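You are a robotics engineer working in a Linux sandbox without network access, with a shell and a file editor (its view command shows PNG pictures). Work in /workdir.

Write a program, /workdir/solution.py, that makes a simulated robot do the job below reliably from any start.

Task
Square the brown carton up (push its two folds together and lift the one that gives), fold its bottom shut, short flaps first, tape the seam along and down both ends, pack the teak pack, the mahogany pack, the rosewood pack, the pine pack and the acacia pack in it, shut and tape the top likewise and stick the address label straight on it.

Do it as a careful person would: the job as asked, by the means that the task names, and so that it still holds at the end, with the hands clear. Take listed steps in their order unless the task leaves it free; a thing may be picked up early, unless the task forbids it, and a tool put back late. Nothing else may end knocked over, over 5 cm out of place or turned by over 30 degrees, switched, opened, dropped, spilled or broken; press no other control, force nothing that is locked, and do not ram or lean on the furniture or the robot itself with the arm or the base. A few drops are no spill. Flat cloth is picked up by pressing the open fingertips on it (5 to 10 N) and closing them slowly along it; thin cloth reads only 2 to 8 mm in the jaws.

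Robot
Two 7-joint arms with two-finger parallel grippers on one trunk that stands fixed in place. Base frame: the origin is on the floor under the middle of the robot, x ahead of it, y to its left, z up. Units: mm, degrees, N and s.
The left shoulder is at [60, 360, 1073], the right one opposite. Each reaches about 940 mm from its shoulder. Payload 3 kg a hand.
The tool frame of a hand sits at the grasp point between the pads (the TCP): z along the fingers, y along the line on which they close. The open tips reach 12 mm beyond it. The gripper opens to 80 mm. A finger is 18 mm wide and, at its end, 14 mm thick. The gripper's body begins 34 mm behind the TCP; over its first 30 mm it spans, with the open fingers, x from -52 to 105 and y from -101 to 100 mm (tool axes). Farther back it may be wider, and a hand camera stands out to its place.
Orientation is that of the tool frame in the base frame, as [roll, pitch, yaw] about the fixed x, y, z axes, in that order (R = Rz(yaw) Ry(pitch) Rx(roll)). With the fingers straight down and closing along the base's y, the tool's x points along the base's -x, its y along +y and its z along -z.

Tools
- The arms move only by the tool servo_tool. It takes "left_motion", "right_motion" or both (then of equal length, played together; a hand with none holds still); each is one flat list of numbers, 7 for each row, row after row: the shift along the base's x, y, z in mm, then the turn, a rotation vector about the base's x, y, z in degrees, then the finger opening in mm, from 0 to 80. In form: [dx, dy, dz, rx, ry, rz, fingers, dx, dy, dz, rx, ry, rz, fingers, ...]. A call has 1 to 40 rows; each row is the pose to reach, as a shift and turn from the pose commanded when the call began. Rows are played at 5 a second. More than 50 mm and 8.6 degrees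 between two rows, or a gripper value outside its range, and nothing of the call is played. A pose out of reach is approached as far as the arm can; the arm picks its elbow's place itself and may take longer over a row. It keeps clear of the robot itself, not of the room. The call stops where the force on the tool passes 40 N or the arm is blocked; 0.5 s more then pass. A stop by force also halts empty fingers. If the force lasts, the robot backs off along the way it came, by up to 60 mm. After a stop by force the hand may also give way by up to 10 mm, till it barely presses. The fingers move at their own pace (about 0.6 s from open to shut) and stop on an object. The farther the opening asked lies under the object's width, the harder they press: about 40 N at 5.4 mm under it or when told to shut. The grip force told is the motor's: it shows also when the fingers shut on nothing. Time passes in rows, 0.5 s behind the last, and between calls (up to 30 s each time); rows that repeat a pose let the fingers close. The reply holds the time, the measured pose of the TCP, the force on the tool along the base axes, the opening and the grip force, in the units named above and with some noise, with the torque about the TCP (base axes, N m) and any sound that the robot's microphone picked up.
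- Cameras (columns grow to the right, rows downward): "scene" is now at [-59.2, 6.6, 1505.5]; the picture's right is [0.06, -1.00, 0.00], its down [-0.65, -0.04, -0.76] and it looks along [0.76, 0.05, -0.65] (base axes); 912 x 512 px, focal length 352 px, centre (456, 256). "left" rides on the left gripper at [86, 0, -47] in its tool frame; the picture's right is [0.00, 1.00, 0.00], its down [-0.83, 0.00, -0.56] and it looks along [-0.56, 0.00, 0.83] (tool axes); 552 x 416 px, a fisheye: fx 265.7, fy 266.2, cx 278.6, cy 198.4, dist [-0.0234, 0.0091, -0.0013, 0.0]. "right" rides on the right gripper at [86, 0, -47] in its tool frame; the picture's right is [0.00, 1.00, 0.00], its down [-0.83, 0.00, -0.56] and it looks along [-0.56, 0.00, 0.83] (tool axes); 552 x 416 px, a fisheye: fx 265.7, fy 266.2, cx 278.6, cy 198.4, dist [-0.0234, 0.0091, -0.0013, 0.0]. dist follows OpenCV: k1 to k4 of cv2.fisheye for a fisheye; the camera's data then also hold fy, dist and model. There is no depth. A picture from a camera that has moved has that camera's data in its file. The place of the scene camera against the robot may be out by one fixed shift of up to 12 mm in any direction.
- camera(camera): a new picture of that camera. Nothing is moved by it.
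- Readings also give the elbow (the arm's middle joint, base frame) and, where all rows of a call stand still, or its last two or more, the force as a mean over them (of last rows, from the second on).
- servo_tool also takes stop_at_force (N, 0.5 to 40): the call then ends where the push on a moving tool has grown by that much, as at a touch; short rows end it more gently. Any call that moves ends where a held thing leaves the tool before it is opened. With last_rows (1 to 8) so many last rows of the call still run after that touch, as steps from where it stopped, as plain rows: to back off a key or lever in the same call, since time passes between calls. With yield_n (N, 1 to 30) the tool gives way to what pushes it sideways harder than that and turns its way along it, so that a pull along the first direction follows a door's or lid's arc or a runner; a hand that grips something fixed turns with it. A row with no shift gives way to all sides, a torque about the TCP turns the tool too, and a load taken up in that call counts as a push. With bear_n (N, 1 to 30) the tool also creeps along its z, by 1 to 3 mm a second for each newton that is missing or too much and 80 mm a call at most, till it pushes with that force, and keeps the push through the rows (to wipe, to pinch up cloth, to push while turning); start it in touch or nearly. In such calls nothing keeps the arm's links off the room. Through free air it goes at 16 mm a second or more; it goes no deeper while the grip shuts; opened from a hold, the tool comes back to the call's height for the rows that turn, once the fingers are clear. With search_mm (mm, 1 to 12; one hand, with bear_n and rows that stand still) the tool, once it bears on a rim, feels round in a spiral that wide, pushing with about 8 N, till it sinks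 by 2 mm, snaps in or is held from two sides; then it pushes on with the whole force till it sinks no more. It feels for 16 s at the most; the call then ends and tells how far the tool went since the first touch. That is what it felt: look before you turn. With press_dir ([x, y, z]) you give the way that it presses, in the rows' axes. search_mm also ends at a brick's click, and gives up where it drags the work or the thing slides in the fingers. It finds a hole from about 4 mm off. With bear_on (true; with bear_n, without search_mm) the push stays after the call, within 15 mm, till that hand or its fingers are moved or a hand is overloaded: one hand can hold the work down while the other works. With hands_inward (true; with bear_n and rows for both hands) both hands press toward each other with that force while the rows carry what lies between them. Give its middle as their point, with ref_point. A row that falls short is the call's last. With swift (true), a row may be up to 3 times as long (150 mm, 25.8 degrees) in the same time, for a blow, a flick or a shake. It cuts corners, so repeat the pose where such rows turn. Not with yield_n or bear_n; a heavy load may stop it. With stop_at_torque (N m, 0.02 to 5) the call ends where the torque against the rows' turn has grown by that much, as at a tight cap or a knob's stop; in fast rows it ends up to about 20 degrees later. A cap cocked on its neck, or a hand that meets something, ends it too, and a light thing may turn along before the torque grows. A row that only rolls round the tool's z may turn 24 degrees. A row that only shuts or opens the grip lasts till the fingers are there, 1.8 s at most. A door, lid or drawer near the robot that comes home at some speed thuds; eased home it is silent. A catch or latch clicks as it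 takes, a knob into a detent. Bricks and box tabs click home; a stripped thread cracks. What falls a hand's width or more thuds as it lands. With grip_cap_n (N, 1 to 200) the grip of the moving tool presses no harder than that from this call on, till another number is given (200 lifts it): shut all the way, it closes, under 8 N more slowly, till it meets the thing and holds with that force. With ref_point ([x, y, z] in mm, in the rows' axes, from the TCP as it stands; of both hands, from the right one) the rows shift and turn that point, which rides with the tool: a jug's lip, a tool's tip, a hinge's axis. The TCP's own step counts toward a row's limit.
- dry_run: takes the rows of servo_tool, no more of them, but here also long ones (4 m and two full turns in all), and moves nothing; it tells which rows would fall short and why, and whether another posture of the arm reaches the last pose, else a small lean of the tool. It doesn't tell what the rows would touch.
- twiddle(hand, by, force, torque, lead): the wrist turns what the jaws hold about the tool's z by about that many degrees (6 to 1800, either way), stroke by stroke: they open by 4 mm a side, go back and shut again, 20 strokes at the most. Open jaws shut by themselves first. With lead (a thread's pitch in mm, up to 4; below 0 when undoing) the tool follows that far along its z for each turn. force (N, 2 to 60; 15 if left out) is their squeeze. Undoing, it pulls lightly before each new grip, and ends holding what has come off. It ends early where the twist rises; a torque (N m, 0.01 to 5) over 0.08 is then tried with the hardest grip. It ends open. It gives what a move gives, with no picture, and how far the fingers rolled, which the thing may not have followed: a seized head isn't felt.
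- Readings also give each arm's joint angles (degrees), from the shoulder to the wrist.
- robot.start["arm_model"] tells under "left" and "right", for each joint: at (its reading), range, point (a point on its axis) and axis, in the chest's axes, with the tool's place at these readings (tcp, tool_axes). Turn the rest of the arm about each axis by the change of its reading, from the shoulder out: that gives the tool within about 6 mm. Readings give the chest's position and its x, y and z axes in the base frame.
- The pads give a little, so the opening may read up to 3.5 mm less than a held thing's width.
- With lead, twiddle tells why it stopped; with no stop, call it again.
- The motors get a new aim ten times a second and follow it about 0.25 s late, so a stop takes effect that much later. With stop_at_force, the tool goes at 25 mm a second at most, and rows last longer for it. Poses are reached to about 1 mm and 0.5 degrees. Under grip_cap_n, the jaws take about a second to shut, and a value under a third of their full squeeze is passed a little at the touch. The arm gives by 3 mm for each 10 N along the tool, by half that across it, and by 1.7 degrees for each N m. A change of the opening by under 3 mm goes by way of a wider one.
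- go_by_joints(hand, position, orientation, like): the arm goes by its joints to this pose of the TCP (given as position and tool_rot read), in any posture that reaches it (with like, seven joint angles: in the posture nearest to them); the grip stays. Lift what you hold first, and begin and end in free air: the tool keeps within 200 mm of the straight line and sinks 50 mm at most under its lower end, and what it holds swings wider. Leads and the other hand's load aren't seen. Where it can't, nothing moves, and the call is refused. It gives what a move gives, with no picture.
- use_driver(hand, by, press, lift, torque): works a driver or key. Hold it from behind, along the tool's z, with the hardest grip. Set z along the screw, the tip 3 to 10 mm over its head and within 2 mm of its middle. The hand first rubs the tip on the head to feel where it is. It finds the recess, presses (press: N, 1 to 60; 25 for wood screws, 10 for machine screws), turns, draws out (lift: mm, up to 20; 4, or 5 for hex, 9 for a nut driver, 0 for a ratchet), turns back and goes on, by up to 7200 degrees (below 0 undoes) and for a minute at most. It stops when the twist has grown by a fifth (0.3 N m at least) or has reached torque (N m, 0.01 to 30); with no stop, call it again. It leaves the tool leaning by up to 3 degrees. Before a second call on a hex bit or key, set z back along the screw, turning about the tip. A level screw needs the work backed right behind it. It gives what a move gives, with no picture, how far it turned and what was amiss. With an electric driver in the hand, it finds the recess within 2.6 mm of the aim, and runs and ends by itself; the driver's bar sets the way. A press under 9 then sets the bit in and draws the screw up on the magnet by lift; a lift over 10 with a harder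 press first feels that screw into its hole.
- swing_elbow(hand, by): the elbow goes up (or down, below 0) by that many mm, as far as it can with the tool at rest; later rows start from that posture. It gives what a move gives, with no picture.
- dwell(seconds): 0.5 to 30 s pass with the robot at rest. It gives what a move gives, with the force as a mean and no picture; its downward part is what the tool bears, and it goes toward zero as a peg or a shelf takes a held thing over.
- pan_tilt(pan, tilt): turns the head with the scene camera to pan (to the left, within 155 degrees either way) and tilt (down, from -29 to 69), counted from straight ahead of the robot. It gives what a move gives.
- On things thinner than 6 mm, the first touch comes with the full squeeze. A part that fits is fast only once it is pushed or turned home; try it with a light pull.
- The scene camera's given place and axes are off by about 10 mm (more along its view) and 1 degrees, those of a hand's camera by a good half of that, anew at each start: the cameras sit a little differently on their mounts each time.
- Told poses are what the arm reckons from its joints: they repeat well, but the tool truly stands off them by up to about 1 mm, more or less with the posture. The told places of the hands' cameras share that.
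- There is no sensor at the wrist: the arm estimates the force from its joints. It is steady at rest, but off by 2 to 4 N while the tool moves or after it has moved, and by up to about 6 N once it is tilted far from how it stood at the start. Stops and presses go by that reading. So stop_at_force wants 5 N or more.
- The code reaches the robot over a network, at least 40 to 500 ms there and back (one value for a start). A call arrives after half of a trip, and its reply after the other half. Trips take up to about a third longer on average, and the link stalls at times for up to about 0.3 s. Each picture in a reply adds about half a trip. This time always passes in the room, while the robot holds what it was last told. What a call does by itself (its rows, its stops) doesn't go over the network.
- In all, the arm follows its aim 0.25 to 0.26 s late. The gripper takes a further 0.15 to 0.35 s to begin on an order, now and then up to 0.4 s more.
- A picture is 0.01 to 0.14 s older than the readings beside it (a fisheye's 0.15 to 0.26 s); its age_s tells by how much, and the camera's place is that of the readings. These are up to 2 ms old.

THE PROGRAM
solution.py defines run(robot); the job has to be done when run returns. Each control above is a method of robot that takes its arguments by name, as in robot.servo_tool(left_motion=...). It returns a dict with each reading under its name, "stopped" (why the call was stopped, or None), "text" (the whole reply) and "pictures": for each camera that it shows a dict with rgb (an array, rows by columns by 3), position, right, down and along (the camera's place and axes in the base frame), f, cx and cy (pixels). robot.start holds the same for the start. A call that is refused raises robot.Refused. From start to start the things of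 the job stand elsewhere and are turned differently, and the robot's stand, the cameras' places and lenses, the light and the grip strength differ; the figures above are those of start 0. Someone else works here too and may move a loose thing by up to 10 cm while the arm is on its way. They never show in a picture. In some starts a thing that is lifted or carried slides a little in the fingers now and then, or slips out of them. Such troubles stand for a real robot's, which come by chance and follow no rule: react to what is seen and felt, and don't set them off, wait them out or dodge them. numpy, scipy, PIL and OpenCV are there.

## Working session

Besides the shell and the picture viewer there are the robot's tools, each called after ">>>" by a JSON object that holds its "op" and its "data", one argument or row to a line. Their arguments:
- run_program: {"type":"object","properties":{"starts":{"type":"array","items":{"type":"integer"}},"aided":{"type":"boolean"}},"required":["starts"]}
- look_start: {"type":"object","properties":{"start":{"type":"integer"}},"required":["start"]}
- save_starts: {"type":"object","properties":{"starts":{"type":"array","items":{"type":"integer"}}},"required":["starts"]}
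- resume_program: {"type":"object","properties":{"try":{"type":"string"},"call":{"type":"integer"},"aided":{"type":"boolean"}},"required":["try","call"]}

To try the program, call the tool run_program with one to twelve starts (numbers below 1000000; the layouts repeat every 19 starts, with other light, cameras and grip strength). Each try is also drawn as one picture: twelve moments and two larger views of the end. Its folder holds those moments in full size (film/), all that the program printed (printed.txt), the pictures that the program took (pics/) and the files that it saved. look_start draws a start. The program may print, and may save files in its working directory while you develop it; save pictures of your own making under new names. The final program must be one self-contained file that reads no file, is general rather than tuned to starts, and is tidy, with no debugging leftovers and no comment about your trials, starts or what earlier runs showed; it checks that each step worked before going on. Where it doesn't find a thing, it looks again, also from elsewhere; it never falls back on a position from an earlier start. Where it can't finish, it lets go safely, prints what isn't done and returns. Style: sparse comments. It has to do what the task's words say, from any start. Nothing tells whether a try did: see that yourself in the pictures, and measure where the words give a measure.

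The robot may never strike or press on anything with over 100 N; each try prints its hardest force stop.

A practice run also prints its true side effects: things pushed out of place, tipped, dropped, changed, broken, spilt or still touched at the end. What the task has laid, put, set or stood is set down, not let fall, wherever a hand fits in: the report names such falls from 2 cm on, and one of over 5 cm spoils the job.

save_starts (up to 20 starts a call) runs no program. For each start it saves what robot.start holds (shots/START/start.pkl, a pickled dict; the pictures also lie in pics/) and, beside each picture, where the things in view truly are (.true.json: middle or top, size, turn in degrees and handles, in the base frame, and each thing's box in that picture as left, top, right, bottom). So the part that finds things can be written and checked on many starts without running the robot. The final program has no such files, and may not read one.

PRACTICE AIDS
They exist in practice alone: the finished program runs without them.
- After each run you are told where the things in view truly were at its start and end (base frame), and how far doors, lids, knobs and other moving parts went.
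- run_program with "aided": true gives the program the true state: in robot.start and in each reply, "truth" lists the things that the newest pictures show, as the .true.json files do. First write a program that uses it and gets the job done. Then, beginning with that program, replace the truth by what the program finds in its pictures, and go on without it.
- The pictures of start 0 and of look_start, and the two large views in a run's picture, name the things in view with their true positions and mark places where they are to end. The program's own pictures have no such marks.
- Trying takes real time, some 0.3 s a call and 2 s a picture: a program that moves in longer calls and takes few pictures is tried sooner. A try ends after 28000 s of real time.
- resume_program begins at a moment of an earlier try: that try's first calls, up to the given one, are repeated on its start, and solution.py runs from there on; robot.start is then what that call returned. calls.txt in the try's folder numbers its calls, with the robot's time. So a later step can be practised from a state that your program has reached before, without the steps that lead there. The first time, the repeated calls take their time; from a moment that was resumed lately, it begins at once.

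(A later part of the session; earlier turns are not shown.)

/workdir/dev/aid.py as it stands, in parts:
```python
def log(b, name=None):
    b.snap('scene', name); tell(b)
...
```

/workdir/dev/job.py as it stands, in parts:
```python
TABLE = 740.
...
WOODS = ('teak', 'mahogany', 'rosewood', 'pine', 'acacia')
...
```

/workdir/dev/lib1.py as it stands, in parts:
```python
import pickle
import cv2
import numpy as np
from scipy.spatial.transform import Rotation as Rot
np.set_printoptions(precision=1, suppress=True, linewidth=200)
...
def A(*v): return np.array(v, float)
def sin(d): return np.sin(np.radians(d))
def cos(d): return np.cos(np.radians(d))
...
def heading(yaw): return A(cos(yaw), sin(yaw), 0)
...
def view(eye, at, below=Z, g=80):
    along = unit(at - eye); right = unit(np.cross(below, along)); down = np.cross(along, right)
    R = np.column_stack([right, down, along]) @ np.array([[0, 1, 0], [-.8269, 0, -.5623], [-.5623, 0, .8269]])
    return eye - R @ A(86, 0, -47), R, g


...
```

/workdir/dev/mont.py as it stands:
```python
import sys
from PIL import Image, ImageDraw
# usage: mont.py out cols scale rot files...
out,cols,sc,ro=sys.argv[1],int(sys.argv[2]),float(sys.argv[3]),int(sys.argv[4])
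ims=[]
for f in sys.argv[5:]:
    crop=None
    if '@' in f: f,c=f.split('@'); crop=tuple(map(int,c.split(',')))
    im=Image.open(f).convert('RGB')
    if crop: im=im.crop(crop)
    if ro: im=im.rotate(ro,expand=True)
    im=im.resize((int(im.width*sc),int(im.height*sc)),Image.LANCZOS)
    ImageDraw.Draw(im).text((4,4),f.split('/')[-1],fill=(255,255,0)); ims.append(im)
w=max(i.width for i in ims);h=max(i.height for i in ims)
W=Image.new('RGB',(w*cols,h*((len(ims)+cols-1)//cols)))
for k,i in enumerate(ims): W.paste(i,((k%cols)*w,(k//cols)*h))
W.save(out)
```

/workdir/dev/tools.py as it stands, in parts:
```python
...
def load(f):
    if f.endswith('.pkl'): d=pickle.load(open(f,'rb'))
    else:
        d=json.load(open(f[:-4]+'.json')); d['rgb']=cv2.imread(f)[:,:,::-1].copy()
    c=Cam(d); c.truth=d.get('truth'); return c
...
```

>>> {"op": "run_program", "data": {
  "starts": [114,115,124,125,129,130],
  "aided": true
}}

```text
start 114: the program crashed; ended at 4 s after 3 calls; force stops 0; side effects: none; picture: runs/057_start114/film.png
truly, at the start (base frame, mm): teak pack middle [670.0, 475.0, 754.0], turned -128.0 degrees; brown carton inside top [681.0, 104.0, 828.0], turned -101.0 degrees; mahogany pack middle [655.0, 333.0, 754.0], turned -122.0 degrees; rosewood pack middle [792.0, 330.0, 754.0], turned -28.0 degrees; pine pack middle [915.0, 256.0, 754.0], turned -137.0 degrees; acacia pack middle [804.0, 466.0, 754.0], turned 158.0 degrees; address label middle [842.0, -448.0, 815.0], turned -98.0 degrees; brown carton back wall middle [693.0, -72.0, 752.0], turned to 178.0 degrees (shut 90.0, open 0.0); brown carton back bottom flap middle [600.0, -54.0, 752.0], turned to 0.0 degrees (shut 90.0, open 0.0); brown carton right bottom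 flap middle [598.0, -89.0, 745.0], turned to -0.0 degrees (shut 90.0, open 0.0); brown carton back top flap middle [785.0, -89.0, 752.0], turned to 0.0 degrees (shut 90.0, open 0.0); red tape gun middle [739.0, -276.0, 769.0], turned -7.0 degrees; brown carton left bottom flap middle [643.0, 147.0, 749.0], turned to 0.0 degrees (shut 90.0, open 0.0); brown carton front bottom flap middle [632.0, 113.0, 742.0], turned to 0.0 degrees (shut 90.0, open 0.0); brown carton left wall middle [731.0, 130.0, 749.0], turned to 2.0 degrees (shut 90.0, open 0.0); brown carton front top flap middle [817.0, 78.0, 742.0], turned to 0.0 degrees (shut 90.0, open 0.0)
truly, at the end (base frame, mm): teak pack middle [670.0, 475.0, 754.0], turned -128.0 degrees; brown carton inside top [681.0, 104.0, 828.0], turned -101.0 degrees; mahogany pack middle [655.0, 333.0, 754.0], turned -122.0 degrees; rosewood pack middle [792.0, 330.0, 754.0], turned -28.0 degrees; pine pack middle [915.0, 256.0, 754.0], turned -137.0 degrees; acacia pack middle [804.0, 466.0, 754.0], turned 158.0 degrees; address label middle [842.0, -448.0, 815.0], turned -98.0 degrees
truly, parts that move: brown carton back wall turns from 90 (shut) to 0 (open) degrees: 178 at the start, 178 to 178 on the way, 178 at the end; brown carton back bottom flap turns from 90 (shut) to 0 (open) degrees: 0 at the start, 0 to 0 on the way, 0 at the end; brown carton right bottom flap turns from 90 (shut) to 0 (open) degrees: -0 at the start, -0 to -0 on the way, -0 at the end; brown carton back top flap turns from 90 (shut) to 0 (open) degrees: 0 at the start, 0 to 0 on the way, 0 at the end; brown carton left bottom flap turns from 90 (shut) to 0 (open) degrees: 0 at the start, 0 to 0 on the way, 0 at the end; brown carton front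 bottom flap turns from 90 (shut) to 0 (open) degrees: 0 at the start, 0 to 0 on the way, 0 at the end; brown carton left wall turns from 90 (shut) to 0 (open) degrees: 2 at the start, 2 to 2 on the way, 2 at the end; brown carton front top flap turns from 90 (shut) to 0 (open) degrees: 0 at the start, 0 to 0 on the way, 0 at the end
   (old truth for brown carton)
Traceback (most recent call last):
  File "solution.py", line 623, in run
    o,yaw=see_flat(b)
          ~~~~~~~~^^^
  File "solution.py", line 603, in see_flat
    t = thing(b, 'brown carton')
  File "solution.py", line 597, in thing
    return SEEN[n]
           ~~~~^^^
KeyError: 'brown carton'

start 115: the program ran to its end; ended at 62 s after 55 calls; force stops 0; side effects: none; picture: runs/057_start115/film.png
truly, at the start (base frame, mm): brown carton middle [659.0, 211.0, 742.0], turned -75.0 degrees; teak pack middle [600.0, 557.0, 754.0], turned -100.0 degrees; brown carton inside top [616.0, 199.0, 828.0], turned -75.0 degrees; mahogany pack middle [616.0, 440.0, 754.0], turned 13.0 degrees; rosewood pack middle [752.0, 439.0, 754.0], turned -128.0 degrees; pine pack middle [943.0, 470.0, 754.0], turned -6.0 degrees; acacia pack middle [826.0, 591.0, 754.0], turned -131.0 degrees; address label middle [768.0, -362.0, 815.0], turned -61.0 degrees; brown carton back bottom flap middle [611.0, 23.0, 752.0], turned to 0.0 degrees (shut 90.0, open 0.0); brown carton right bottom flap middle [624.0, -10.0, 745.0], turned to -0.0 degrees (shut 90.0, open 0.0); brown carton back wall middle [702.0, 46.0, 752.0], turned to 178.0 degrees (shut 90.0, open 0.0); brown carton front bottom flap middle [569.0, 187.0, 742.0], turned to 0.0 degrees (shut 90.0, open 0.0); brown carton left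 bottom flap middle [563.0, 222.0, 749.0], turned to 0.0 degrees (shut 90.0, open 0.0); brown carton back top flap middle [793.0, 70.0, 752.0], turned to 0.0 degrees (shut 90.0, open 0.0); brown carton left wall middle [650.0, 245.0, 749.0], turned to 2.0 degrees (shut 90.0, open 0.0); brown carton front top flap middle [750.0, 234.0, 742.0], turned to 0.0 degrees (shut 90.0, open 0.0)
truly, at the end (base frame, mm): brown carton middle [659.0, 211.0, 742.0], turned -75.0 degrees; teak pack middle [600.0, 557.0, 754.0], turned -100.0 degrees; brown carton inside top [616.0, 199.0, 828.0], turned -75.0 degrees; mahogany pack middle [616.0, 440.0, 754.0], turned 13.0 degrees; rosewood pack middle [752.0, 439.0, 754.0], turned -128.0 degrees; pine pack middle [943.0, 470.0, 754.0], turned -6.0 degrees; acacia pack middle [826.0, 591.0, 754.0], turned -131.0 degrees; address label middle [768.0, -362.0, 815.0], turned -61.0 degrees; label feeder middle [791.0, -349.0, 777.0], turned -61.0 degrees; brown carton left top flap middle [737.0, 267.0, 749.0], turned to 0.0 degrees (shut 90.0, open 0.0); brown carton front top flap middle [750.0, 234.0, 742.0], turned to 0.0 degrees (shut 90.0, open 0.0); brown carton left wall middle [650.0, 245.0, 749.0], turned to 2.0 degrees (shut 90.0, open 0.0); red tape gun middle [811.0, -135.0, 769.0], turned 2.0 degrees; brown carton left bottom flap middle [563.0, 222.0, 749.0], turned to 0.0 degrees (shut 90.0, open 0.0); brown carton front bottom flap middle [569.0, 187.0, 742.0], turned to 0.0 degrees (shut 90.0, open 0.0); leaflet middle [1010.0, 166.0, 873.0], turned -92.0 degrees
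truly, parts that move: brown carton back bottom flap turns from 90 (shut) to 0 (open) degrees: 0 at the start, 0 to 0 on the way, 0 at the end; brown carton right bottom flap turns from 90 (shut) to 0 (open) degrees: -0 at the start, -0 to -0 on the way, -0 at the end; brown carton back wall turns from 90 (shut) to 0 (open) degrees: 178 at the start, 178 to 178 on the way, 178 at the end; brown carton front bottom flap turns from 90 (shut) to 0 (open) degrees: 0 at the start, 0 to 0 on the way, 0 at the end; brown carton left bottom flap turns from 90 (shut) to 0 (open) degrees: 0 at the start, 0 to 0 on the way, 0 at the end; brown carton back top flap turns from 90 (shut) to 0 (open) degrees: 0 at the start, 0 to 0 on the way, 0 at the end; brown carton left wall turns from 90 (shut) to 0 (open) degrees: 2 at the start, 2 to 2 on the way, 2 at the end; brown carton front top flap turns from 90 (shut) to 0 (open) degrees: 0 at the start, 0 to 0 on the way, 0 at the end

start 124: the program ran to its end; ended at 47 s after 54 calls; force stops 0; side effects: none; picture: runs/057_start124/film.png
truly, at the start (base frame, mm): brown carton middle [659.0, 54.0, 742.0], turned -85.0 degrees; teak pack middle [621.0, 258.0, 754.0], turned 57.0 degrees; brown carton inside top [615.0, 50.0, 828.0], turned -85.0 degrees; mahogany pack middle [859.0, 233.0, 754.0], turned 117.0 degrees; rosewood pack middle [889.0, 369.0, 754.0], turned 131.0 degrees; pine pack middle [882.0, -46.0, 754.0], turned 58.0 degrees; acacia pack middle [605.0, 427.0, 754.0], turned 75.0 degrees; address label middle [688.0, -508.0, 815.0], turned -82.0 degrees; brown carton back bottom flap middle [580.0, -123.0, 752.0], turned to 0.0 degrees (shut 90.0, open 0.0); brown carton back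 wall middle [673.0, -115.0, 752.0], turned to 178.0 degrees (shut 90.0, open 0.0); brown carton left bottom flap middle [567.0, 82.0, 749.0], turned to 0.0 degrees (shut 90.0, open 0.0); brown carton left wall middle [656.0, 89.0, 749.0], turned to 2.0 degrees (shut 90.0, open 0.0); brown carton front bottom flap middle [566.0, 46.0, 742.0], turned to 0.0 degrees (shut 90.0, open 0.0); brown carton left top flap middle [746.0, 96.0, 749.0], turned to 0.0 degrees (shut 90.0, open 0.0); brown carton back top flap middle [767.0, -108.0, 752.0], turned to 0.0 degrees (shut 90.0, open 0.0); brown carton front top flap middle [753.0, 62.0, 742.0], turned to 0.0 degrees (shut 90.0, open 0.0)
truly, at the end (base frame, mm): teak pack middle [621.0, 258.0, 754.0], turned 57.0 degrees; brown carton inside top [615.0, 50.0, 828.0], turned -85.0 degrees; mahogany pack middle [859.0, 233.0, 754.0], turned 117.0 degrees; rosewood pack middle [889.0, 369.0, 754.0], turned 131.0 degrees; pine pack middle [882.0, -46.0, 754.0], turned 58.0 degrees; acacia pack middle [605.0, 427.0, 754.0], turned 75.0 degrees; address label middle [688.0, -508.0, 815.0], turned -82.0 degrees; label feeder middle [714.0, -504.0, 777.0], turned -82.0 degrees; red tape gun middle [807.0, -302.0, 769.0], turned 20.0 degrees; brown carton left wall middle [656.0, 89.0, 749.0], turned to 2.0 degrees (shut 90.0, open 0.0); brown carton left bottom flap middle [567.0, 82.0, 749.0], turned to 0.0 degrees (shut 90.0, open 0.0); brown carton left top flap middle [746.0, 96.0, 749.0], turned to 0.0 degrees (shut 90.0, open 0.0); brown carton front bottom flap middle [566.0, 46.0, 742.0], turned to 0.0 degrees (shut 90.0, open 0.0); brown carton right wall middle [676.0, -151.0, 745.0], turned to 2.0 degrees (shut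 90.0, open 0.0); brown carton right bottom flap middle [587.0, -158.0, 745.0], turned to -0.0 degrees (shut 90.0, open 0.0); brown carton front top flap middle [753.0, 62.0, 742.0], turned to 0.0 degrees (shut 90.0, open 0.0)
truly, parts that move: brown carton back bottom flap turns from 90 (shut) to 0 (open) degrees: 0 at the start, 0 to 0 on the way, 0 at the end; brown carton back wall turns from 90 (shut) to 0 (open) degrees: 178 at the start, 178 to 178 on the way, 178 at the end; brown carton left bottom flap turns from 90 (shut) to 0 (open) degrees: 0 at the start, 0 to 0 on the way, 0 at the end; brown carton left wall turns from 90 (shut) to 0 (open) degrees: 2 at the start, 2 to 2 on the way, 2 at the end; brown carton front bottom flap turns from 90 (shut) to 0 (open) degrees: 0 at the start, 0 to 0 on the way, 0 at the end; brown carton left top flap turns from 90 (shut) to 0 (open) degrees: 0 at the start, 0 to 0 on the way, 0 at the end; brown carton back top flap turns from 90 (shut) to 0 (open) degrees: 0 at the start, 0 to 0 on the way, 0 at the end; brown carton front top flap turns from 90 (shut) to 0 (open) degrees: 0 at the start, 0 to 0 on the way, 0 at the end

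start 125: the program crashed; ended at 4 s after 3 calls; force stops 0; side effects: none; picture: runs/057_start125/film.png
truly, at the start (base frame, mm): teak pack middle [910.0, 169.0, 754.0], turned -152.0 degrees; brown carton inside top [677.0, -80.0, 828.0], turned -110.0 degrees; mahogany pack middle [682.0, 279.0, 754.0], turned -151.0 degrees; rosewood pack middle [745.0, 131.0, 754.0], turned 154.0 degrees; pine pack middle [914.0, -123.0, 754.0], turned -96.0 degrees; acacia pack middle [879.0, 298.0, 754.0], turned -28.0 degrees; address label middle [661.0, -645.0, 815.0], turned -74.0 degrees; brown carton back bottom flap middle [572.0, -223.0, 752.0], turned to 0.0 degrees (shut 90.0, open 0.0); brown carton right bottom flap middle [563.0, -257.0, 745.0], turned to -0.0 degrees (shut 90.0, open 0.0); brown carton back wall middle [660.0, -255.0, 752.0], turned to 178.0 degrees (shut 90.0, open 0.0); brown carton front bottom flap middle [631.0, -63.0, 742.0], turned to 0.0 degrees (shut 90.0, open 0.0); brown carton left bottom flap middle [647.0, -32.0, 749.0], turned to 0.0 degrees (shut 90.0, open 0.0); brown carton back top flap middle [748.0, -288.0, 752.0], turned to 0.0 degrees (shut 90.0, open 0.0); brown carton left wall middle [731.0, -63.0, 749.0], turned to 2.0 degrees (shut 90.0, open 0.0); brown carton front top flap middle [807.0, -128.0, 742.0], turned to 0.0 degrees (shut 90.0, open 0.0); brown carton left top flap middle [815.0, -94.0, 749.0], turned to 0.0 degrees (shut 90.0, open 0.0)
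truly, at the end (base frame, mm): teak pack middle [910.0, 169.0, 754.0], turned -152.0 degrees; brown carton inside top [677.0, -80.0, 828.0], turned -110.0 degrees; mahogany pack middle [682.0, 279.0, 754.0], turned -151.0 degrees; rosewood pack middle [745.0, 131.0, 754.0], turned 154.0 degrees; pine pack middle [914.0, -123.0, 754.0], turned -96.0 degrees; acacia pack middle [879.0, 298.0, 754.0], turned -28.0 degrees; address label middle [661.0, -645.0, 815.0], turned -74.0 degrees; brown carton right bottom flap middle [563.0, -257.0, 745.0], turned to -0.0 degrees (shut 90.0, open 0.0); label feeder middle [686.0, -638.0, 777.0], turned -74.0 degrees; face veneer middle [607.0, 704.0, 759.0], turned -91.0 degrees
truly, parts that move: brown carton back bottom flap turns from 90 (shut) to 0 (open) degrees: 0 at the start, 0 to 0 on the way, 0 at the end; brown carton right bottom flap turns from 90 (shut) to 0 (open) degrees: -0 at the start, -0 to -0 on the way, -0 at the end; brown carton back wall turns from 90 (shut) to 0 (open) degrees: 178 at the start, 178 to 178 on the way, 178 at the end; brown carton front bottom flap turns from 90 (shut) to 0 (open) degrees: 0 at the start, 0 to 0 on the way, 0 at the end; brown carton left bottom flap turns from 90 (shut) to 0 (open) degrees: 0 at the start, 0 to 0 on the way, 0 at the end; brown carton back top flap turns from 90 (shut) to 0 (open) degrees: 0 at the start, 0 to 0 on the way, 0 at the end; brown carton left wall turns from 90 (shut) to 0 (open) degrees: 2 at the start, 2 to 2 on the way, 2 at the end; brown carton front top flap turns from 90 (shut) to 0 (open) degrees: 0 at the start, 0 to 0 on the way, 0 at the end
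   (old truth for brown carton)
Traceback (most recent call last):
  File "solution.py", line 623, in run
    o,yaw=see_flat(b)
          ~~~~~~~~^^^
  File "solution.py", line 603, in see_flat
    t = thing(b, 'brown carton')
  File "solution.py", line 597, in thing
    return SEEN[n]
           ~~~~^^^
KeyError: 'brown carton'

start 129: the program ran to its end; ended at 56 s after 55 calls; force stops 0; side effects: none; picture: runs/057_start129/film.png
truly, at the start (base frame, mm): brown carton middle [667.0, 157.0, 742.0], turned -83.0 degrees; teak pack middle [632.0, 587.0, 754.0], turned -43.0 degrees; brown carton inside top [623.0, 152.0, 828.0], turned -83.0 degrees; mahogany pack middle [608.0, 383.0, 754.0], turned 141.0 degrees; rosewood pack middle [722.0, 421.0, 754.0], turned 78.0 degrees; pine pack middle [825.0, 380.0, 754.0], turned -109.0 degrees; acacia pack middle [893.0, 241.0, 754.0], turned -54.0 degrees; address label middle [661.0, -381.0, 815.0], turned -128.0 degrees; brown carton back bottom flap middle [595.0, -23.0, 752.0], turned to 0.0 degrees (shut 90.0, open 0.0); brown carton back wall middle [688.0, -11.0, 752.0], turned to 178.0 degrees (shut 90.0, open 0.0); brown carton front bottom flap middle [574.0, 146.0, 742.0], turned to 0.0 degrees (shut 90.0, open 0.0); brown carton left bottom flap middle [574.0, 181.0, 749.0], turned to 0.0 degrees (shut 90.0, open 0.0); brown carton back top flap middle [781.0, 0.0, 752.0], turned to 0.0 degrees (shut 90.0, open 0.0); brown carton left wall middle [663.0, 192.0, 749.0], turned to 2.0 degrees (shut 90.0, open 0.0)
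truly, at the end (base frame, mm): brown carton middle [667.0, 157.0, 742.0], turned -83.0 degrees; teak pack middle [632.0, 587.0, 754.0], turned -43.0 degrees; brown carton inside top [623.0, 152.0, 828.0], turned -83.0 degrees; mahogany pack middle [608.0, 383.0, 754.0], turned 141.0 degrees; rosewood pack middle [722.0, 421.0, 754.0], turned 78.0 degrees; pine pack middle [825.0, 380.0, 754.0], turned -109.0 degrees; acacia pack middle [893.0, 241.0, 754.0], turned -54.0 degrees; address label middle [661.0, -381.0, 815.0], turned -128.0 degrees; label feeder middle [682.0, -396.0, 777.0], turned -128.0 degrees; brown carton left top flap middle [752.0, 203.0, 749.0], turned to 0.0 degrees (shut 90.0, open 0.0); brown carton front top flap middle [760.0, 169.0, 742.0], turned to 0.0 degrees (shut 90.0, open 0.0); brown carton left wall middle [663.0, 192.0, 749.0], turned to 2.0 degrees (shut 90.0, open 0.0); red tape gun middle [863.0, -229.0, 769.0], turned -2.0 degrees; brown carton left bottom flap middle [574.0, 181.0, 749.0], turned to 0.0 degrees (shut 90.0, open 0.0); brown carton front bottom flap middle [574.0, 146.0, 742.0], turned to 0.0 degrees (shut 90.0, open 0.0); brown carton right bottom flap middle [603.0, -57.0, 745.0], turned to -0.0 degrees (shut 90.0, open 0.0)
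truly, parts that move: brown carton back bottom flap turns from 90 (shut) to 0 (open) degrees: 0 at the start, 0 to 0 on the way, 0 at the end; brown carton back wall turns from 90 (shut) to 0 (open) degrees: 178 at the start, 178 to 178 on the way, 178 at the end; brown carton front bottom flap turns from 90 (shut) to 0 (open) degrees: 0 at the start, 0 to 0 on the way, 0 at the end; brown carton left bottom flap turns from 90 (shut) to 0 (open) degrees: 0 at the start, 0 to 0 on the way, 0 at the end; brown carton back top flap turns from 90 (shut) to 0 (open) degrees: 0 at the start, 0 to 0 on the way, 0 at the end; brown carton left wall turns from 90 (shut) to 0 (open) degrees: 2 at the start, 2 to 2 on the way, 2 at the end; brown carton left top flap turns from 90 (shut) to 0 (open) degrees: 0 at the start, 0 to 0 on the way, 0 at the end; brown carton front top flap turns from 90 (shut) to 0 (open) degrees: 0 at the start, 0 to 0 on the way, 0 at the end

start 130: the program crashed; ended at 46 s after 50 calls; force stops 0; side effects: none; picture: runs/057_start130/film.png
truly, at the start (base frame, mm): brown carton middle [678.0, 31.0, 742.0], turned -99.0 degrees; teak pack middle [574.0, 236.0, 754.0], turned 117.0 degrees; brown carton inside top [634.0, 38.0, 828.0], turned -99.0 degrees; mahogany pack middle [697.0, 392.0, 754.0], turned 100.0 degrees; rosewood pack middle [833.0, 373.0, 754.0], turned -97.0 degrees; pine pack middle [895.0, 67.0, 754.0], turned 66.0 degrees; acacia pack middle [685.0, 233.0, 754.0], turned -108.0 degrees; address label middle [848.0, -537.0, 815.0], turned -100.0 degrees; brown carton back wall middle [651.0, -137.0, 752.0], turned to 178.0 degrees (shut 90.0, open 0.0); brown carton back bottom flap middle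 [559.0, -122.0, 752.0], turned to 0.0 degrees (shut 90.0, open 0.0); brown carton right bottom flap middle [557.0, -157.0, 745.0], turned to -0.0 degrees (shut 90.0, open 0.0); brown carton back top flap middle [744.0, -151.0, 752.0], turned to 0.0 degrees (shut 90.0, open 0.0); brown carton left bottom flap middle [595.0, 80.0, 749.0], turned to 0.0 degrees (shut 90.0, open 0.0); red tape gun middle [746.0, -345.0, 769.0], turned -10.0 degrees; brown carton front bottom flap middle [585.0, 46.0, 742.0], turned to 0.0 degrees (shut 90.0, open 0.0); brown carton left wall middle [684.0, 66.0, 749.0], turned to 2.0 degrees (shut 90.0, open 0.0)
truly, at the end (base frame, mm): brown carton middle [678.0, 31.0, 742.0], turned -99.0 degrees; teak pack middle [574.0, 236.0, 754.0], turned 117.0 degrees; brown carton inside top [634.0, 38.0, 828.0], turned -99.0 degrees; mahogany pack middle [697.0, 392.0, 754.0], turned 100.0 degrees; rosewood pack middle [833.0, 373.0, 754.0], turned -97.0 degrees; pine pack middle [895.0, 67.0, 754.0], turned 66.0 degrees; acacia pack middle [685.0, 233.0, 754.0], turned -108.0 degrees; address label middle [848.0, -537.0, 815.0], turned -100.0 degrees; label feeder middle [874.0, -541.0, 777.0], turned -100.0 degrees; red tape gun middle [746.0, -345.0, 769.0], turned -10.0 degrees; brown carton left wall middle [684.0, 66.0, 749.0], turned to 2.0 degrees (shut 90.0, open 0.0); brown carton left bottom flap middle [595.0, 80.0, 749.0], turned to 0.0 degrees (shut 90.0, open 0.0); brown carton left top flap middle [772.0, 52.0, 749.0], turned to 0.0 degrees (shut 90.0, open 0.0); brown carton front bottom flap middle [585.0, 46.0, 742.0], turned to 0.0 degrees (shut 90.0, open 0.0); brown carton front top flap middle [771.0, 16.0, 742.0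], turned to 0.0 degrees (shut 90.0, open 0.0); taped trimmings bundle middle [1180.0, -490.0, 754.0], turned -90.0 degrees
truly, parts that move: brown carton back wall turns from 90 (shut) to 0 (open) degrees: 178 at the start, 178 to 178 on the way, 178 at the end; brown carton back bottom flap turns from 90 (shut) to 0 (open) degrees: 0 at the start, 0 to 0 on the way, 0 at the end; brown carton right bottom flap turns from 90 (shut) to 0 (open) degrees: -0 at the start, -0 to -0 on the way, -0 at the end; brown carton back top flap turns from 90 (shut) to 0 (open) degrees: 0 at the start, 0 to 0 on the way, 0 at the end; brown carton left bottom flap turns from 90 (shut) to 0 (open) degrees: 0 at the start, 0 to 0 on the way, 0 at the end; brown carton front bottom flap turns from 90 (shut) to 0 (open) degrees: 0 at the start, 0 to 0 on the way, 0 at the end; brown carton left wall turns from 90 (shut) to 0 (open) degrees: 2 at the start, 2 to 2 on the way, 2 at the end; brown carton left top flap turns from 90 (shut) to 0 (open) degrees: 0 at the start, 0 to 0 on the way, 0 at the end
  STOP short ['right hand out of reach, approached as far as the arm can: row 6 (row 6: the arm is stretched; short by 15.0 mm and 2.0 degrees)']
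Traceback (most recent call last):
  File "solution.py", line 643, in run
    reach(b,960,right=eye_pose(e,L[1]+90,5),left=hover(*P[-1])); b.snap('right','l0'); b.snap('left','p1')
    ~~~~~^^^^^^^^^^^^^^^^^^^^^^^^^^^^^^^^^^^^^^^^^^^^^^^^^^^^^^
  File "solution.py", line 219, in reach
    b.go(**{h: at_height(p, z) for h, p in poses.items()})
    ~~~~^^^^^^^^^^^^^^^^^^^^^^^^^^^^^^^^^^^^^^^^^^^^^^^^^^
  File "solution.py", line 116, in go
    return self.play({h: r + r[-1:] * hold for h, r in rows.items()}, **options)
           ~~~~~~~~~^^^^^^^^^^^^^^^^^^^^^^^^^^^^^^^^^^^^^^^^^^^^^^^^^^^^^^^^^^^^
  File "solution.py", line 135, in play
    raise Trouble(why)
<run_path>.Trouble: short
```

```bash
ls /workdir/runs | tail -6
```

```text
057_start114
057_start115
057_start124
057_start125
057_start129
057_start130
```

```bash
cd /workdir/runs; for d in 057_*; do echo $d $(stat -c %y $d/s0.png | cut -c12-19) $(stat -c %y $d/film.png| cut -c12-19); done; cd ..; R=runs/057_start124; python3 dev/mont.py pics/m.png 4 0.75 180 $R/cl0.png $R/cl1.png $R/cl2.png $R/cl3.png $R/cl4.png $R/cl6.png $R/cr0.png $R/cr3.png $R/fl.png $R/fr.png $R/g0.png $R/g1.png $R/p0.png $R/p1.png $R/l0.png
```

```text
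057_start114 21:13:54 00:00:00
057_start115 21:13:27 00:00:00
057_start124 21:13:55 00:00:00
057_start125 21:13:26 00:00:00
057_start129 21:13:26 00:00:00
057_start130 21:13:25 00:00:00
```

View /workdir/pics/m.png

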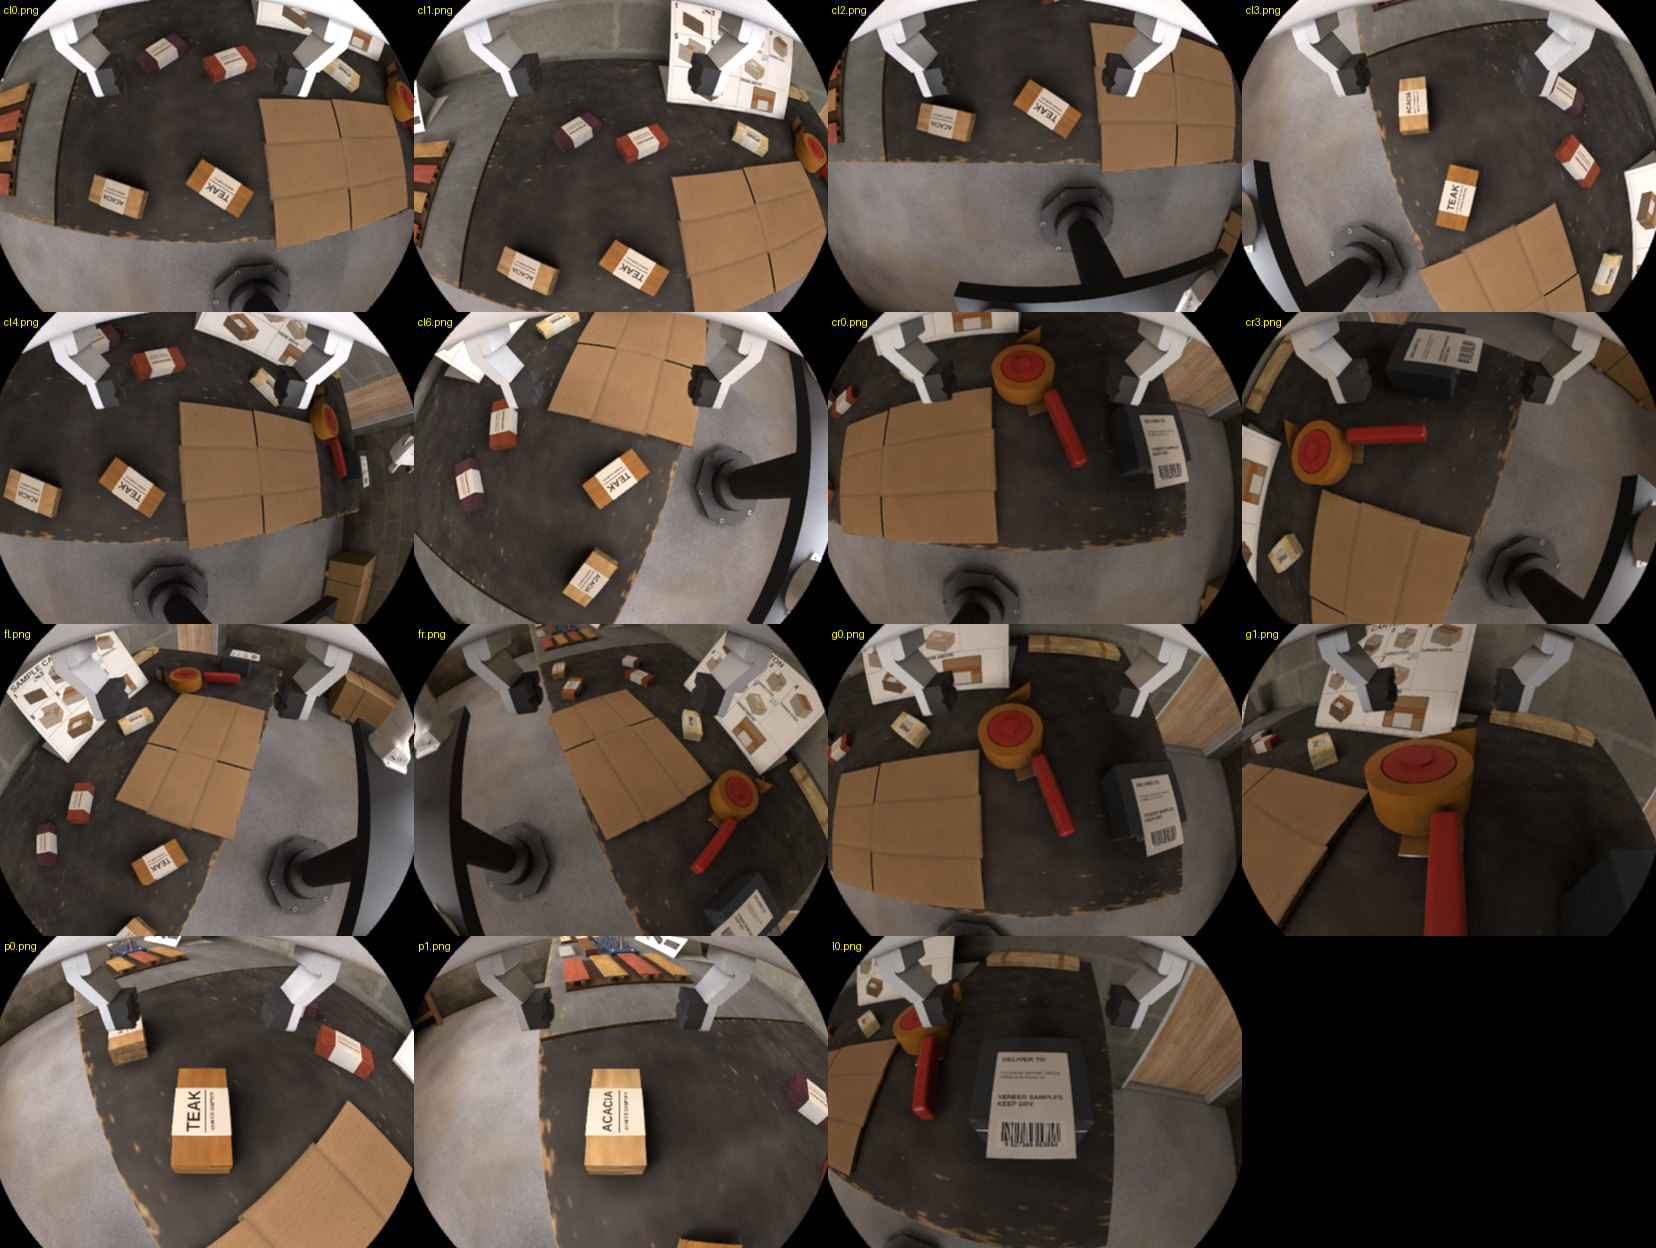

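```bash
cd /workdir/dev; cat > see.py <<'EOF'


class Cam:
    """A picture with its camera; fix is the mount's correction in the camera's own axes (mm, degrees)."""

    def __init__(self, pic, fix=np.zeros(6)):
        self.pic, self.rgb = pic, pic['rgb']
        R = np.column_stack([pic['right'], pic['down'], pic['along']])
        self.eye = pic['position'] + R @ fix[:3]
        self.R = R @ Rot.from_rotvec(fix[3:], degrees=True).as_matrix()
        self.f, self.c = A(pic['f'], pic.get('fy', pic['f'])), A(pic['cx'], pic['cy'])
        self.dist = pic['dist'] if pic.get('model') == 'fisheye' else None
        h, w = self.rgb.shape[:2]
        u, v = np.meshgrid(np.arange(w) - self.c[0], np.arange(h) - self.c[1])
        self.clear = (np.abs(u) < w / 2 - 8) & (v > 3 - self.c[1]) & (v < h - 4 - self.c[1])
        if self.dist is not None:
            self.clear &= (np.hypot(u, v) < 262) & (v < 170) & ((v < 78) | (np.abs(u) < 45) | (np.abs(u) > 215))

    def bend(self, t):
        return t * np.polyval([*self.dist[::-1], 1], t * t)

    def px(self, P):
        q = (P - self.eye) @ self.R
        if self.dist is None:
            return q[..., :2] / np.maximum(q[..., 2:], 1e-6) * self.f + self.c
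        r = np.hypot(q[..., :1], q[..., 1:2]) + 1e-9
        return q[..., :2] / r * self.bend(np.arctan2(r, q[..., 2:])) * self.f + self.c

    def on(self, uv, z):
        m = (uv - self.c) / self.f
        r = np.hypot(m[..., :1], m[..., 1:]) + 1e-9
        t = np.arctan(r) if self.dist is None else r
        for _ in range(0 if self.dist is None else 5):
            t = t + r - self.bend(t)
        ray = np.concatenate([m / r * np.sin(t), np.cos(t)], -1) @ self.R.T
        return self.eye + ray * (z - self.eye[2]) / ray[..., 2:]

    def at(self, image, P):
        """The image's values at these points of the room; NaN where they are out of view."""
        uv = self.px(P).astype(np.float32)
        uv = uv.reshape(-1, *uv.shape[-2:])
        image = np.where(self.clear if image.ndim == 2 else self.clear[..., None], image, np.nan).astype(np.float32)
        return cv2.remap(image, uv, None, cv2.INTER_LINEAR, borderValue=(np.nan,) * 4).reshape(P.shape[:-1] + image.shape[2:])


def plane(o, u, v, us, vs):
    return o + np.asarray(us)[None, :, None] * u + np.asarray(vs)[:, None, None] * v


def mount_error(pics):
    """From pictures taken while the camera turned on the spot: the correction under which they agree on the table."""
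    fix, level, res = np.zeros(6), TABLE + 25, 1.2
    grid = plane(A(560, pics[0]['position'][1], level), X, Y, np.arange(-20, 340, res), np.arange(-270, 270, res))
    for reach_px in (16, 5):
        cams = [Cam(p, fix) for p in pics]
        maps = [c.at(cv2.GaussianBlur(np.sqrt(c.rgb.mean(2)), (0, 0), .7), grid) for c in cams]
        pairs, m = [], 11 + reach_px
        for i, j in itertools.combinations(range(len(pics)), 2):
            mask = cv2.erode(np.isfinite(maps[i] + maps[j]).astype(np.uint8), np.ones((2 * m + 3,) * 2), borderValue=0)
            corners = cv2.goodFeaturesToTrack(np.nan_to_num(maps[i]), 60, .01, 12, mask=mask, blockSize=7)
            found = []
            for u, v in [] if corners is None else corners[:, 0].astype(int):
                fit = cv2.matchTemplate(maps[j][v - m:v + m + 1, u - m:u + m + 1], maps[i][v - 11:v + 12, u - 11:u + 12], cv2.TM_CCOEFF_NORMED)
                _, best, _, (a, b) = cv2.minMaxLoc(fit)
                if best > .85 and 0 < min(a, b) and max(a, b) < 2 * reach_px:
                    patch = fit[b - 1:b + 2, a - 1:a + 2].astype(float)
                    gv, gu = np.gradient(patch)
                    cross = (gu[2, 1] - gu[0, 1]) / 2
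                    H = np.array([[np.diff(patch[1], 2)[0], cross], [cross, np.diff(patch[:, 1], 2)[0]]])
                    if np.linalg.eigvalsh(H)[1] < -.01:
                        d = A(a, b) - reach_px - np.linalg.solve(H, [gu[1, 1], gv[1, 1]])
                        found.append((cams[i].px(grid[v, u]), cams[j].px(grid[v, u] + A(*d, 0) * res)))
            if found:
                pairs.append((i, j, np.array(found)))

        def misfit(x):
            cs = [Cam(p, x) for p in pics]
            return np.concatenate([(cs[i].on(uv[:, 0], level) - cs[j].on(uv[:, 1], level))[:, :2].ravel() for i, j, uv in pairs] + [x / A(10, 10, 10, 1, 1, 1)])

        out = least_squares(misfit, fix, loss='soft_l1', f_scale=.5, x_scale=A(1, 1, 1, .1, .1, .1))
        fix = out.x
    return fix, len(out.fun) // 2, np.median(np.abs(out.fun))
EOF
sed -i 's/^import pickle$/import itertools\nimport pickle/; s/^from scipy.spatial.transform import Rotation as Rot$/from scipy.optimize import least_squares\nfrom scipy.spatial.transform import Rotation as Rot/' lib1.py
cat > off.py <<'EOF'
import glob, os, time, json
for f in ('lib1','job','see'): exec(open('/workdir/dev/%s.py'%f).read())
def pk(run,name): return pickle.load(open('/workdir/runs/%s/%s.pkl'%(run,name),'rb'))
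def tr(pic,name): return next((t for t in pic['truth'] if t['name']==name),None)
def save(ims,cols=None,f='/workdir/pics/m.png'):
    if not isinstance(ims,list): ims=[ims]
    ims=[np.nan_to_num(i) if i.ndim==3 else np.repeat(np.nan_to_num(i)[...,None],3,2) for i in ims]
    cols=cols or len(ims); h=max(i.shape[0] for i in ims); w=max(i.shape[1] for i in ims)
    W=np.zeros((h*((len(ims)+cols-1)//cols),w*cols,3),np.uint8)
    for k,i in enumerate(ims): W[(k//cols)*h:(k//cols)*h+i.shape[0],(k%cols)*w:(k%cols)*w+i.shape[1]]=np.clip(i,0,255)
    cv2.imwrite(f,W[:,:,::-1])
EOF
python3 - <<'EOF'
exec(open('off.py').read())
np.set_printoptions(precision=2)
for r in ('057_start115','057_start124','057_start129','057_start130'):
  for h in 'lr':
    P=[pk(r,'c%s%d'%(h,i)) for i in range(7)]
    for sub in ((0,1,2,3,4,5,6),(1,2,3,6),(0,1,3,4,5,6)):
        t=time.time(); f,n,e=mount_error([P[i] for i in sub]); print(r[-3:],h,len(sub),f,n,'%.2f %.1fs'%(e,time.time()-t))
EOF
```

```text
115 l 7 [ 3.05  3.81 -7.32 -0.37  0.06 -0.29] 662 0.16 2.0s
115 l 4 [ 2.97  3.98 -7.2  -0.34  0.09 -0.29] 199 0.17 1.0s
115 l 6 [ 3.01  3.67 -7.43 -0.4   0.07 -0.28] 514 0.17 1.8s
115 r 7 [ 4.09 -4.    4.74 -0.12  0.36 -0.  ] 404 0.22 2.0s
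115 r 4 [ 4.07 -4.05  4.79 -0.12  0.38 -0.04] 105 0.28 1.0s
115 r 6 [ 3.92 -4.13  4.77 -0.14  0.39  0.02] 331 0.22 1.6s
124 l 7 [-1.42 -3.09  2.85 -0.62 -0.25 -0.2 ] 529 0.27 1.7s
124 l 4 [-1.39 -2.66  2.17 -0.59 -0.27 -0.15] 155 0.17 0.9s
124 l 6 [-1.23 -3.03  3.16 -0.6  -0.28 -0.23] 405 0.23 1.4s
124 r 7 [ 0.05 -1.51  5.03  0.79 -0.55 -0.31] 461 0.34 2.1s
124 r 4 [ 0.7  -0.75  5.28  0.92 -0.65 -0.33] 142 0.32 1.1s
124 r 6 [ 0.02 -1.56  5.14  0.79 -0.56 -0.27] 321 0.29 2.0s
129 l 7 [ 4.59 -5.29 -6.85  0.08 -0.03 -0.47] 561 0.23 2.0s
129 l 4 [ 4.5  -5.53 -6.92  0.03 -0.03 -0.39] 182 0.19 1.0s
129 l 6 [ 4.7  -5.32 -6.78  0.08 -0.05 -0.48] 464 0.24 1.6s
129 r 7 [ 3.8  -0.79 -7.42  0.26  0.14 -0.1 ] 419 0.38 1.8s
129 r 4 [ 4.19 -0.56 -7.16  0.29  0.06 -0.05] 121 0.38 0.9s
129 r 6 [ 3.75 -0.68 -7.44  0.28  0.15 -0.1 ] 366 0.40 1.6s
130 l 7 [ 3.26  3.53 12.19  0.12 -0.05  0.06] 509 0.40 1.9s
130 l 4 [ 3.73  2.81 10.33 -0.05 -0.15  0.13] 136 0.30 1.1s
130 l 6 [ 3.21  3.69 12.54  0.16 -0.04  0.06] 435 0.35 1.8s
130 r 7 [ 4.49 -0.36  0.23  0.03  0.11 -0.55] 347 0.26 1.9s
130 r 4 [ 3.76  0.01 -0.07  0.07  0.23 -0.5 ] 115 0.30 0.9s
130 r 6 [ 4.58 -0.31  0.37  0.04  0.1  -0.57] 276 0.24 1.7s
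```

```bash
cd /workdir/dev; cat >> off.py <<'EOF'
def fixes(run):
    f='/workdir/runs/%s/fix.pkl'%run
    if not os.path.exists(f):
        pickle.dump({h:mount_error([pk(run,os.path.basename(g)[:-4]) for g in sorted(glob.glob('/workdir/runs/%s/c%s?.pkl'%(run,h)))])[0] for h in 'lr'},open(f,'wb'))
    return pickle.load(open(f,'rb'))
def truths(run,pat='*'):
    T={}
    for g in sorted(glob.glob('/workdir/runs/%s/%s.pkl'%(run,pat))):
        if 'fix' in g: continue
        for t in pickle.load(open(g,'rb')).get('truth') or []: T[t['name']]=t
    return T
def shot(n,c):
    f='/workdir/shots/%d/pics/000_%s'%(n,c); d=json.load(open(f+'.json')); d['rgb']=cv2.imread(f+'.png')[:,:,::-1].copy(); d['position']=A(*d['position']); return d
EOF
python3 - <<'EOF'
exec(open('off.py').read())
np.set_printoptions(precision=2)
def lc(c): c=np.log(c+8.); return A(c.mean(),c[0]-c[1],c[1]-c[2])
for r in ('057_start115','057_start124','057_start129','057_start130'):
  F=fixes(r); T=truths(r)
  for nm,h in (('cl1','l'),('cr1','r'),('s0',None)):
    c=Cam(pk(r,nm),F[h]) if h else Cam(pk(r,nm))
    y=T['brown carton']['centre'][1]
    v=c.at(c.rgb,plane(A(570,y,740),X,Y,np.arange(0,320,4),np.arange(-550,450,4))).reshape(-1,3); v=v[np.isfinite(v[:,0])]
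    o=np.argsort(v.sum(1)); tab=np.median(v[o[len(o)//10:len(o)//2]],0)
    def col(t,u,w,z,s=5):
        p=A(*t['centre'][:2],z)+heading(t['yaw'])*u+heading(t['yaw']-90)*w
        q=c.at(c.rgb,plane(p,X,Y,np.linspace(-s,s,5),np.linspace(-s,s,5))).reshape(-1,3)
        return (lc(np.median(q,0))-lc(tab))
    s='%s %s tab %s C %s'%(r[-3:],nm,tab.round(),col(T['brown carton'],0,0,750,40))
    if h=='l':
        for w in WOODS: s+=' %s %s'%(w[:2],col(T[w+' pack'],36,0,768))
        s+=' band %s'%col(T['teak pack'],0,0,768,16)
    if h=='r':
        g=T['red tape gun']; s+=' handle %s hub %s roll %s'%(col(g,-90,17,780,4),col(g,36,-11,793,15),col(g,36,36,793,3))
        s+=' label %s feeder %s'%(col(T['address label'],0,0,815,25),col(T['label feeder'],50,0,815,3))
    print(s)
print(T['teak pack'],T['red tape gun'],T['address label'],T['label feeder'],T['brown carton'],sep='\n')
EOF
```

```text
115 cl1 tab [61. 53. 46.] C [0.79 0.14 0.24] te [0.42 0.29 0.52] ma [0.23 0.61 0.27] ro [ 0.11  0.35 -0.15] pi [1.07 0.01 0.2 ] ac [0.8  0.13 0.28] band [ 1.17 -0.04 -0.01]
115 cr1 tab [44. 44. 41.] C [0.8  0.16 0.27] handle [0.2  1.03 0.1 ] hub [0.04 1.   0.1 ] roll [0.19 0.36 0.79] label [ 1.08 -0.05 -0.01] feeder [-0.12 -0.11 -0.1 ]
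115 s0 tab [53. 45. 39.] C [0.82 0.14 0.24]
124 cl1 tab [59. 51. 45.] C [0.75 0.14 0.24] te [0.59 0.3  0.51] ma [0.22 0.62 0.28] ro [ 0.    0.35 -0.15] pi [1.17 0.02 0.18] ac [0.86 0.13 0.29] band [ 1.24 -0.03  0.  ]
124 cr1 tab [41. 33. 27.] C [nan nan nan] handle [0.1  1.03 0.07] hub [0.09 0.97 0.09] roll [0.24 0.34 0.79] label [ 1.18 -0.09 -0.05] feeder [ 0.07 -0.14 -0.13]
124 s0 tab [52. 41. 36.] C [0.74 0.14 0.26]
129 cl1 tab [58. 49. 43.] C [0.78 0.14 0.24] te [0.44 0.3  0.53] ma [0.4  0.62 0.27] ro [ 0.11  0.35 -0.15] pi [1.2  0.01 0.19] ac [0.97 0.12 0.3 ] band [ 1.17 -0.04 -0.  ]
129 cr1 tab [53. 42. 37.] C [0.81 0.14 0.26] handle [0.09 1.   0.1 ] hub [-0.04  0.96  0.1 ] roll [0.09 0.34 0.71] label [ 1.07 -0.06 -0.03] feeder [-0.12 -0.11 -0.11]
129 s0 tab [51. 45. 39.] C [0.78 0.14 0.24]
130 cl1 tab [48. 40. 35.] C [0.77 0.15 0.25] te [nan nan nan] ma [0.22 0.64 0.3 ] ro [ 0.01  0.36 -0.13] pi [1.21 0.02 0.2 ] ac [1.05 0.11 0.29] band [nan nan nan]
130 cr1 tab [51. 42. 36.] C [0.81 0.15 0.24] handle [0.21 0.94 0.05] hub [0.05 0.98 0.09] roll [0.22 0.34 0.72] label [ 1.27 -0.06 -0.05] feeder [ 0.13 -0.12 -0.14]
130 s0 tab [52. 41. 35.] C [0.74 0.16 0.24]
{'name': 'teak pack', 'centre': [574.0, 236.0, 754.0], 'size': [96.0, 46.0, 28.0], 'yaw': 117.0, 'tilt': 0, 'foot_top_z': [740.0, 768.0]}
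{'name': 'red tape gun', 'centre': [746.0, -345.0, 769.0], 'size': [307.0, 125.0, 58.0], 'yaw': -10.0, 'tilt': 0, 'foot_top_z': [740.0, 798.0], 'handles': [[650.0, -347.0, 769.0]]}
{'name': 'address label', 'centre': [848.0, -537.0, 815.0], 'size': [76.0, 114.0, 0.0], 'yaw': -100.0, 'tilt': 0, 'foot_top_z': [814.0, 816.0]}
{'name': 'label feeder', 'centre': [874.0, -541.0, 777.0], 'size': [120.0, 118.0, 75.0], 'yaw': -100.0, 'tilt': 0, 'foot_top_z': [740.0, 815.0]}
{'name': 'brown carton', 'centre': [678.0, 31.0, 742.0], 'size': [240.0, 101.0, 4.0], 'yaw': -99.0, 'tilt': 0, 'foot_top_z': [740.0, 743.0]}
```

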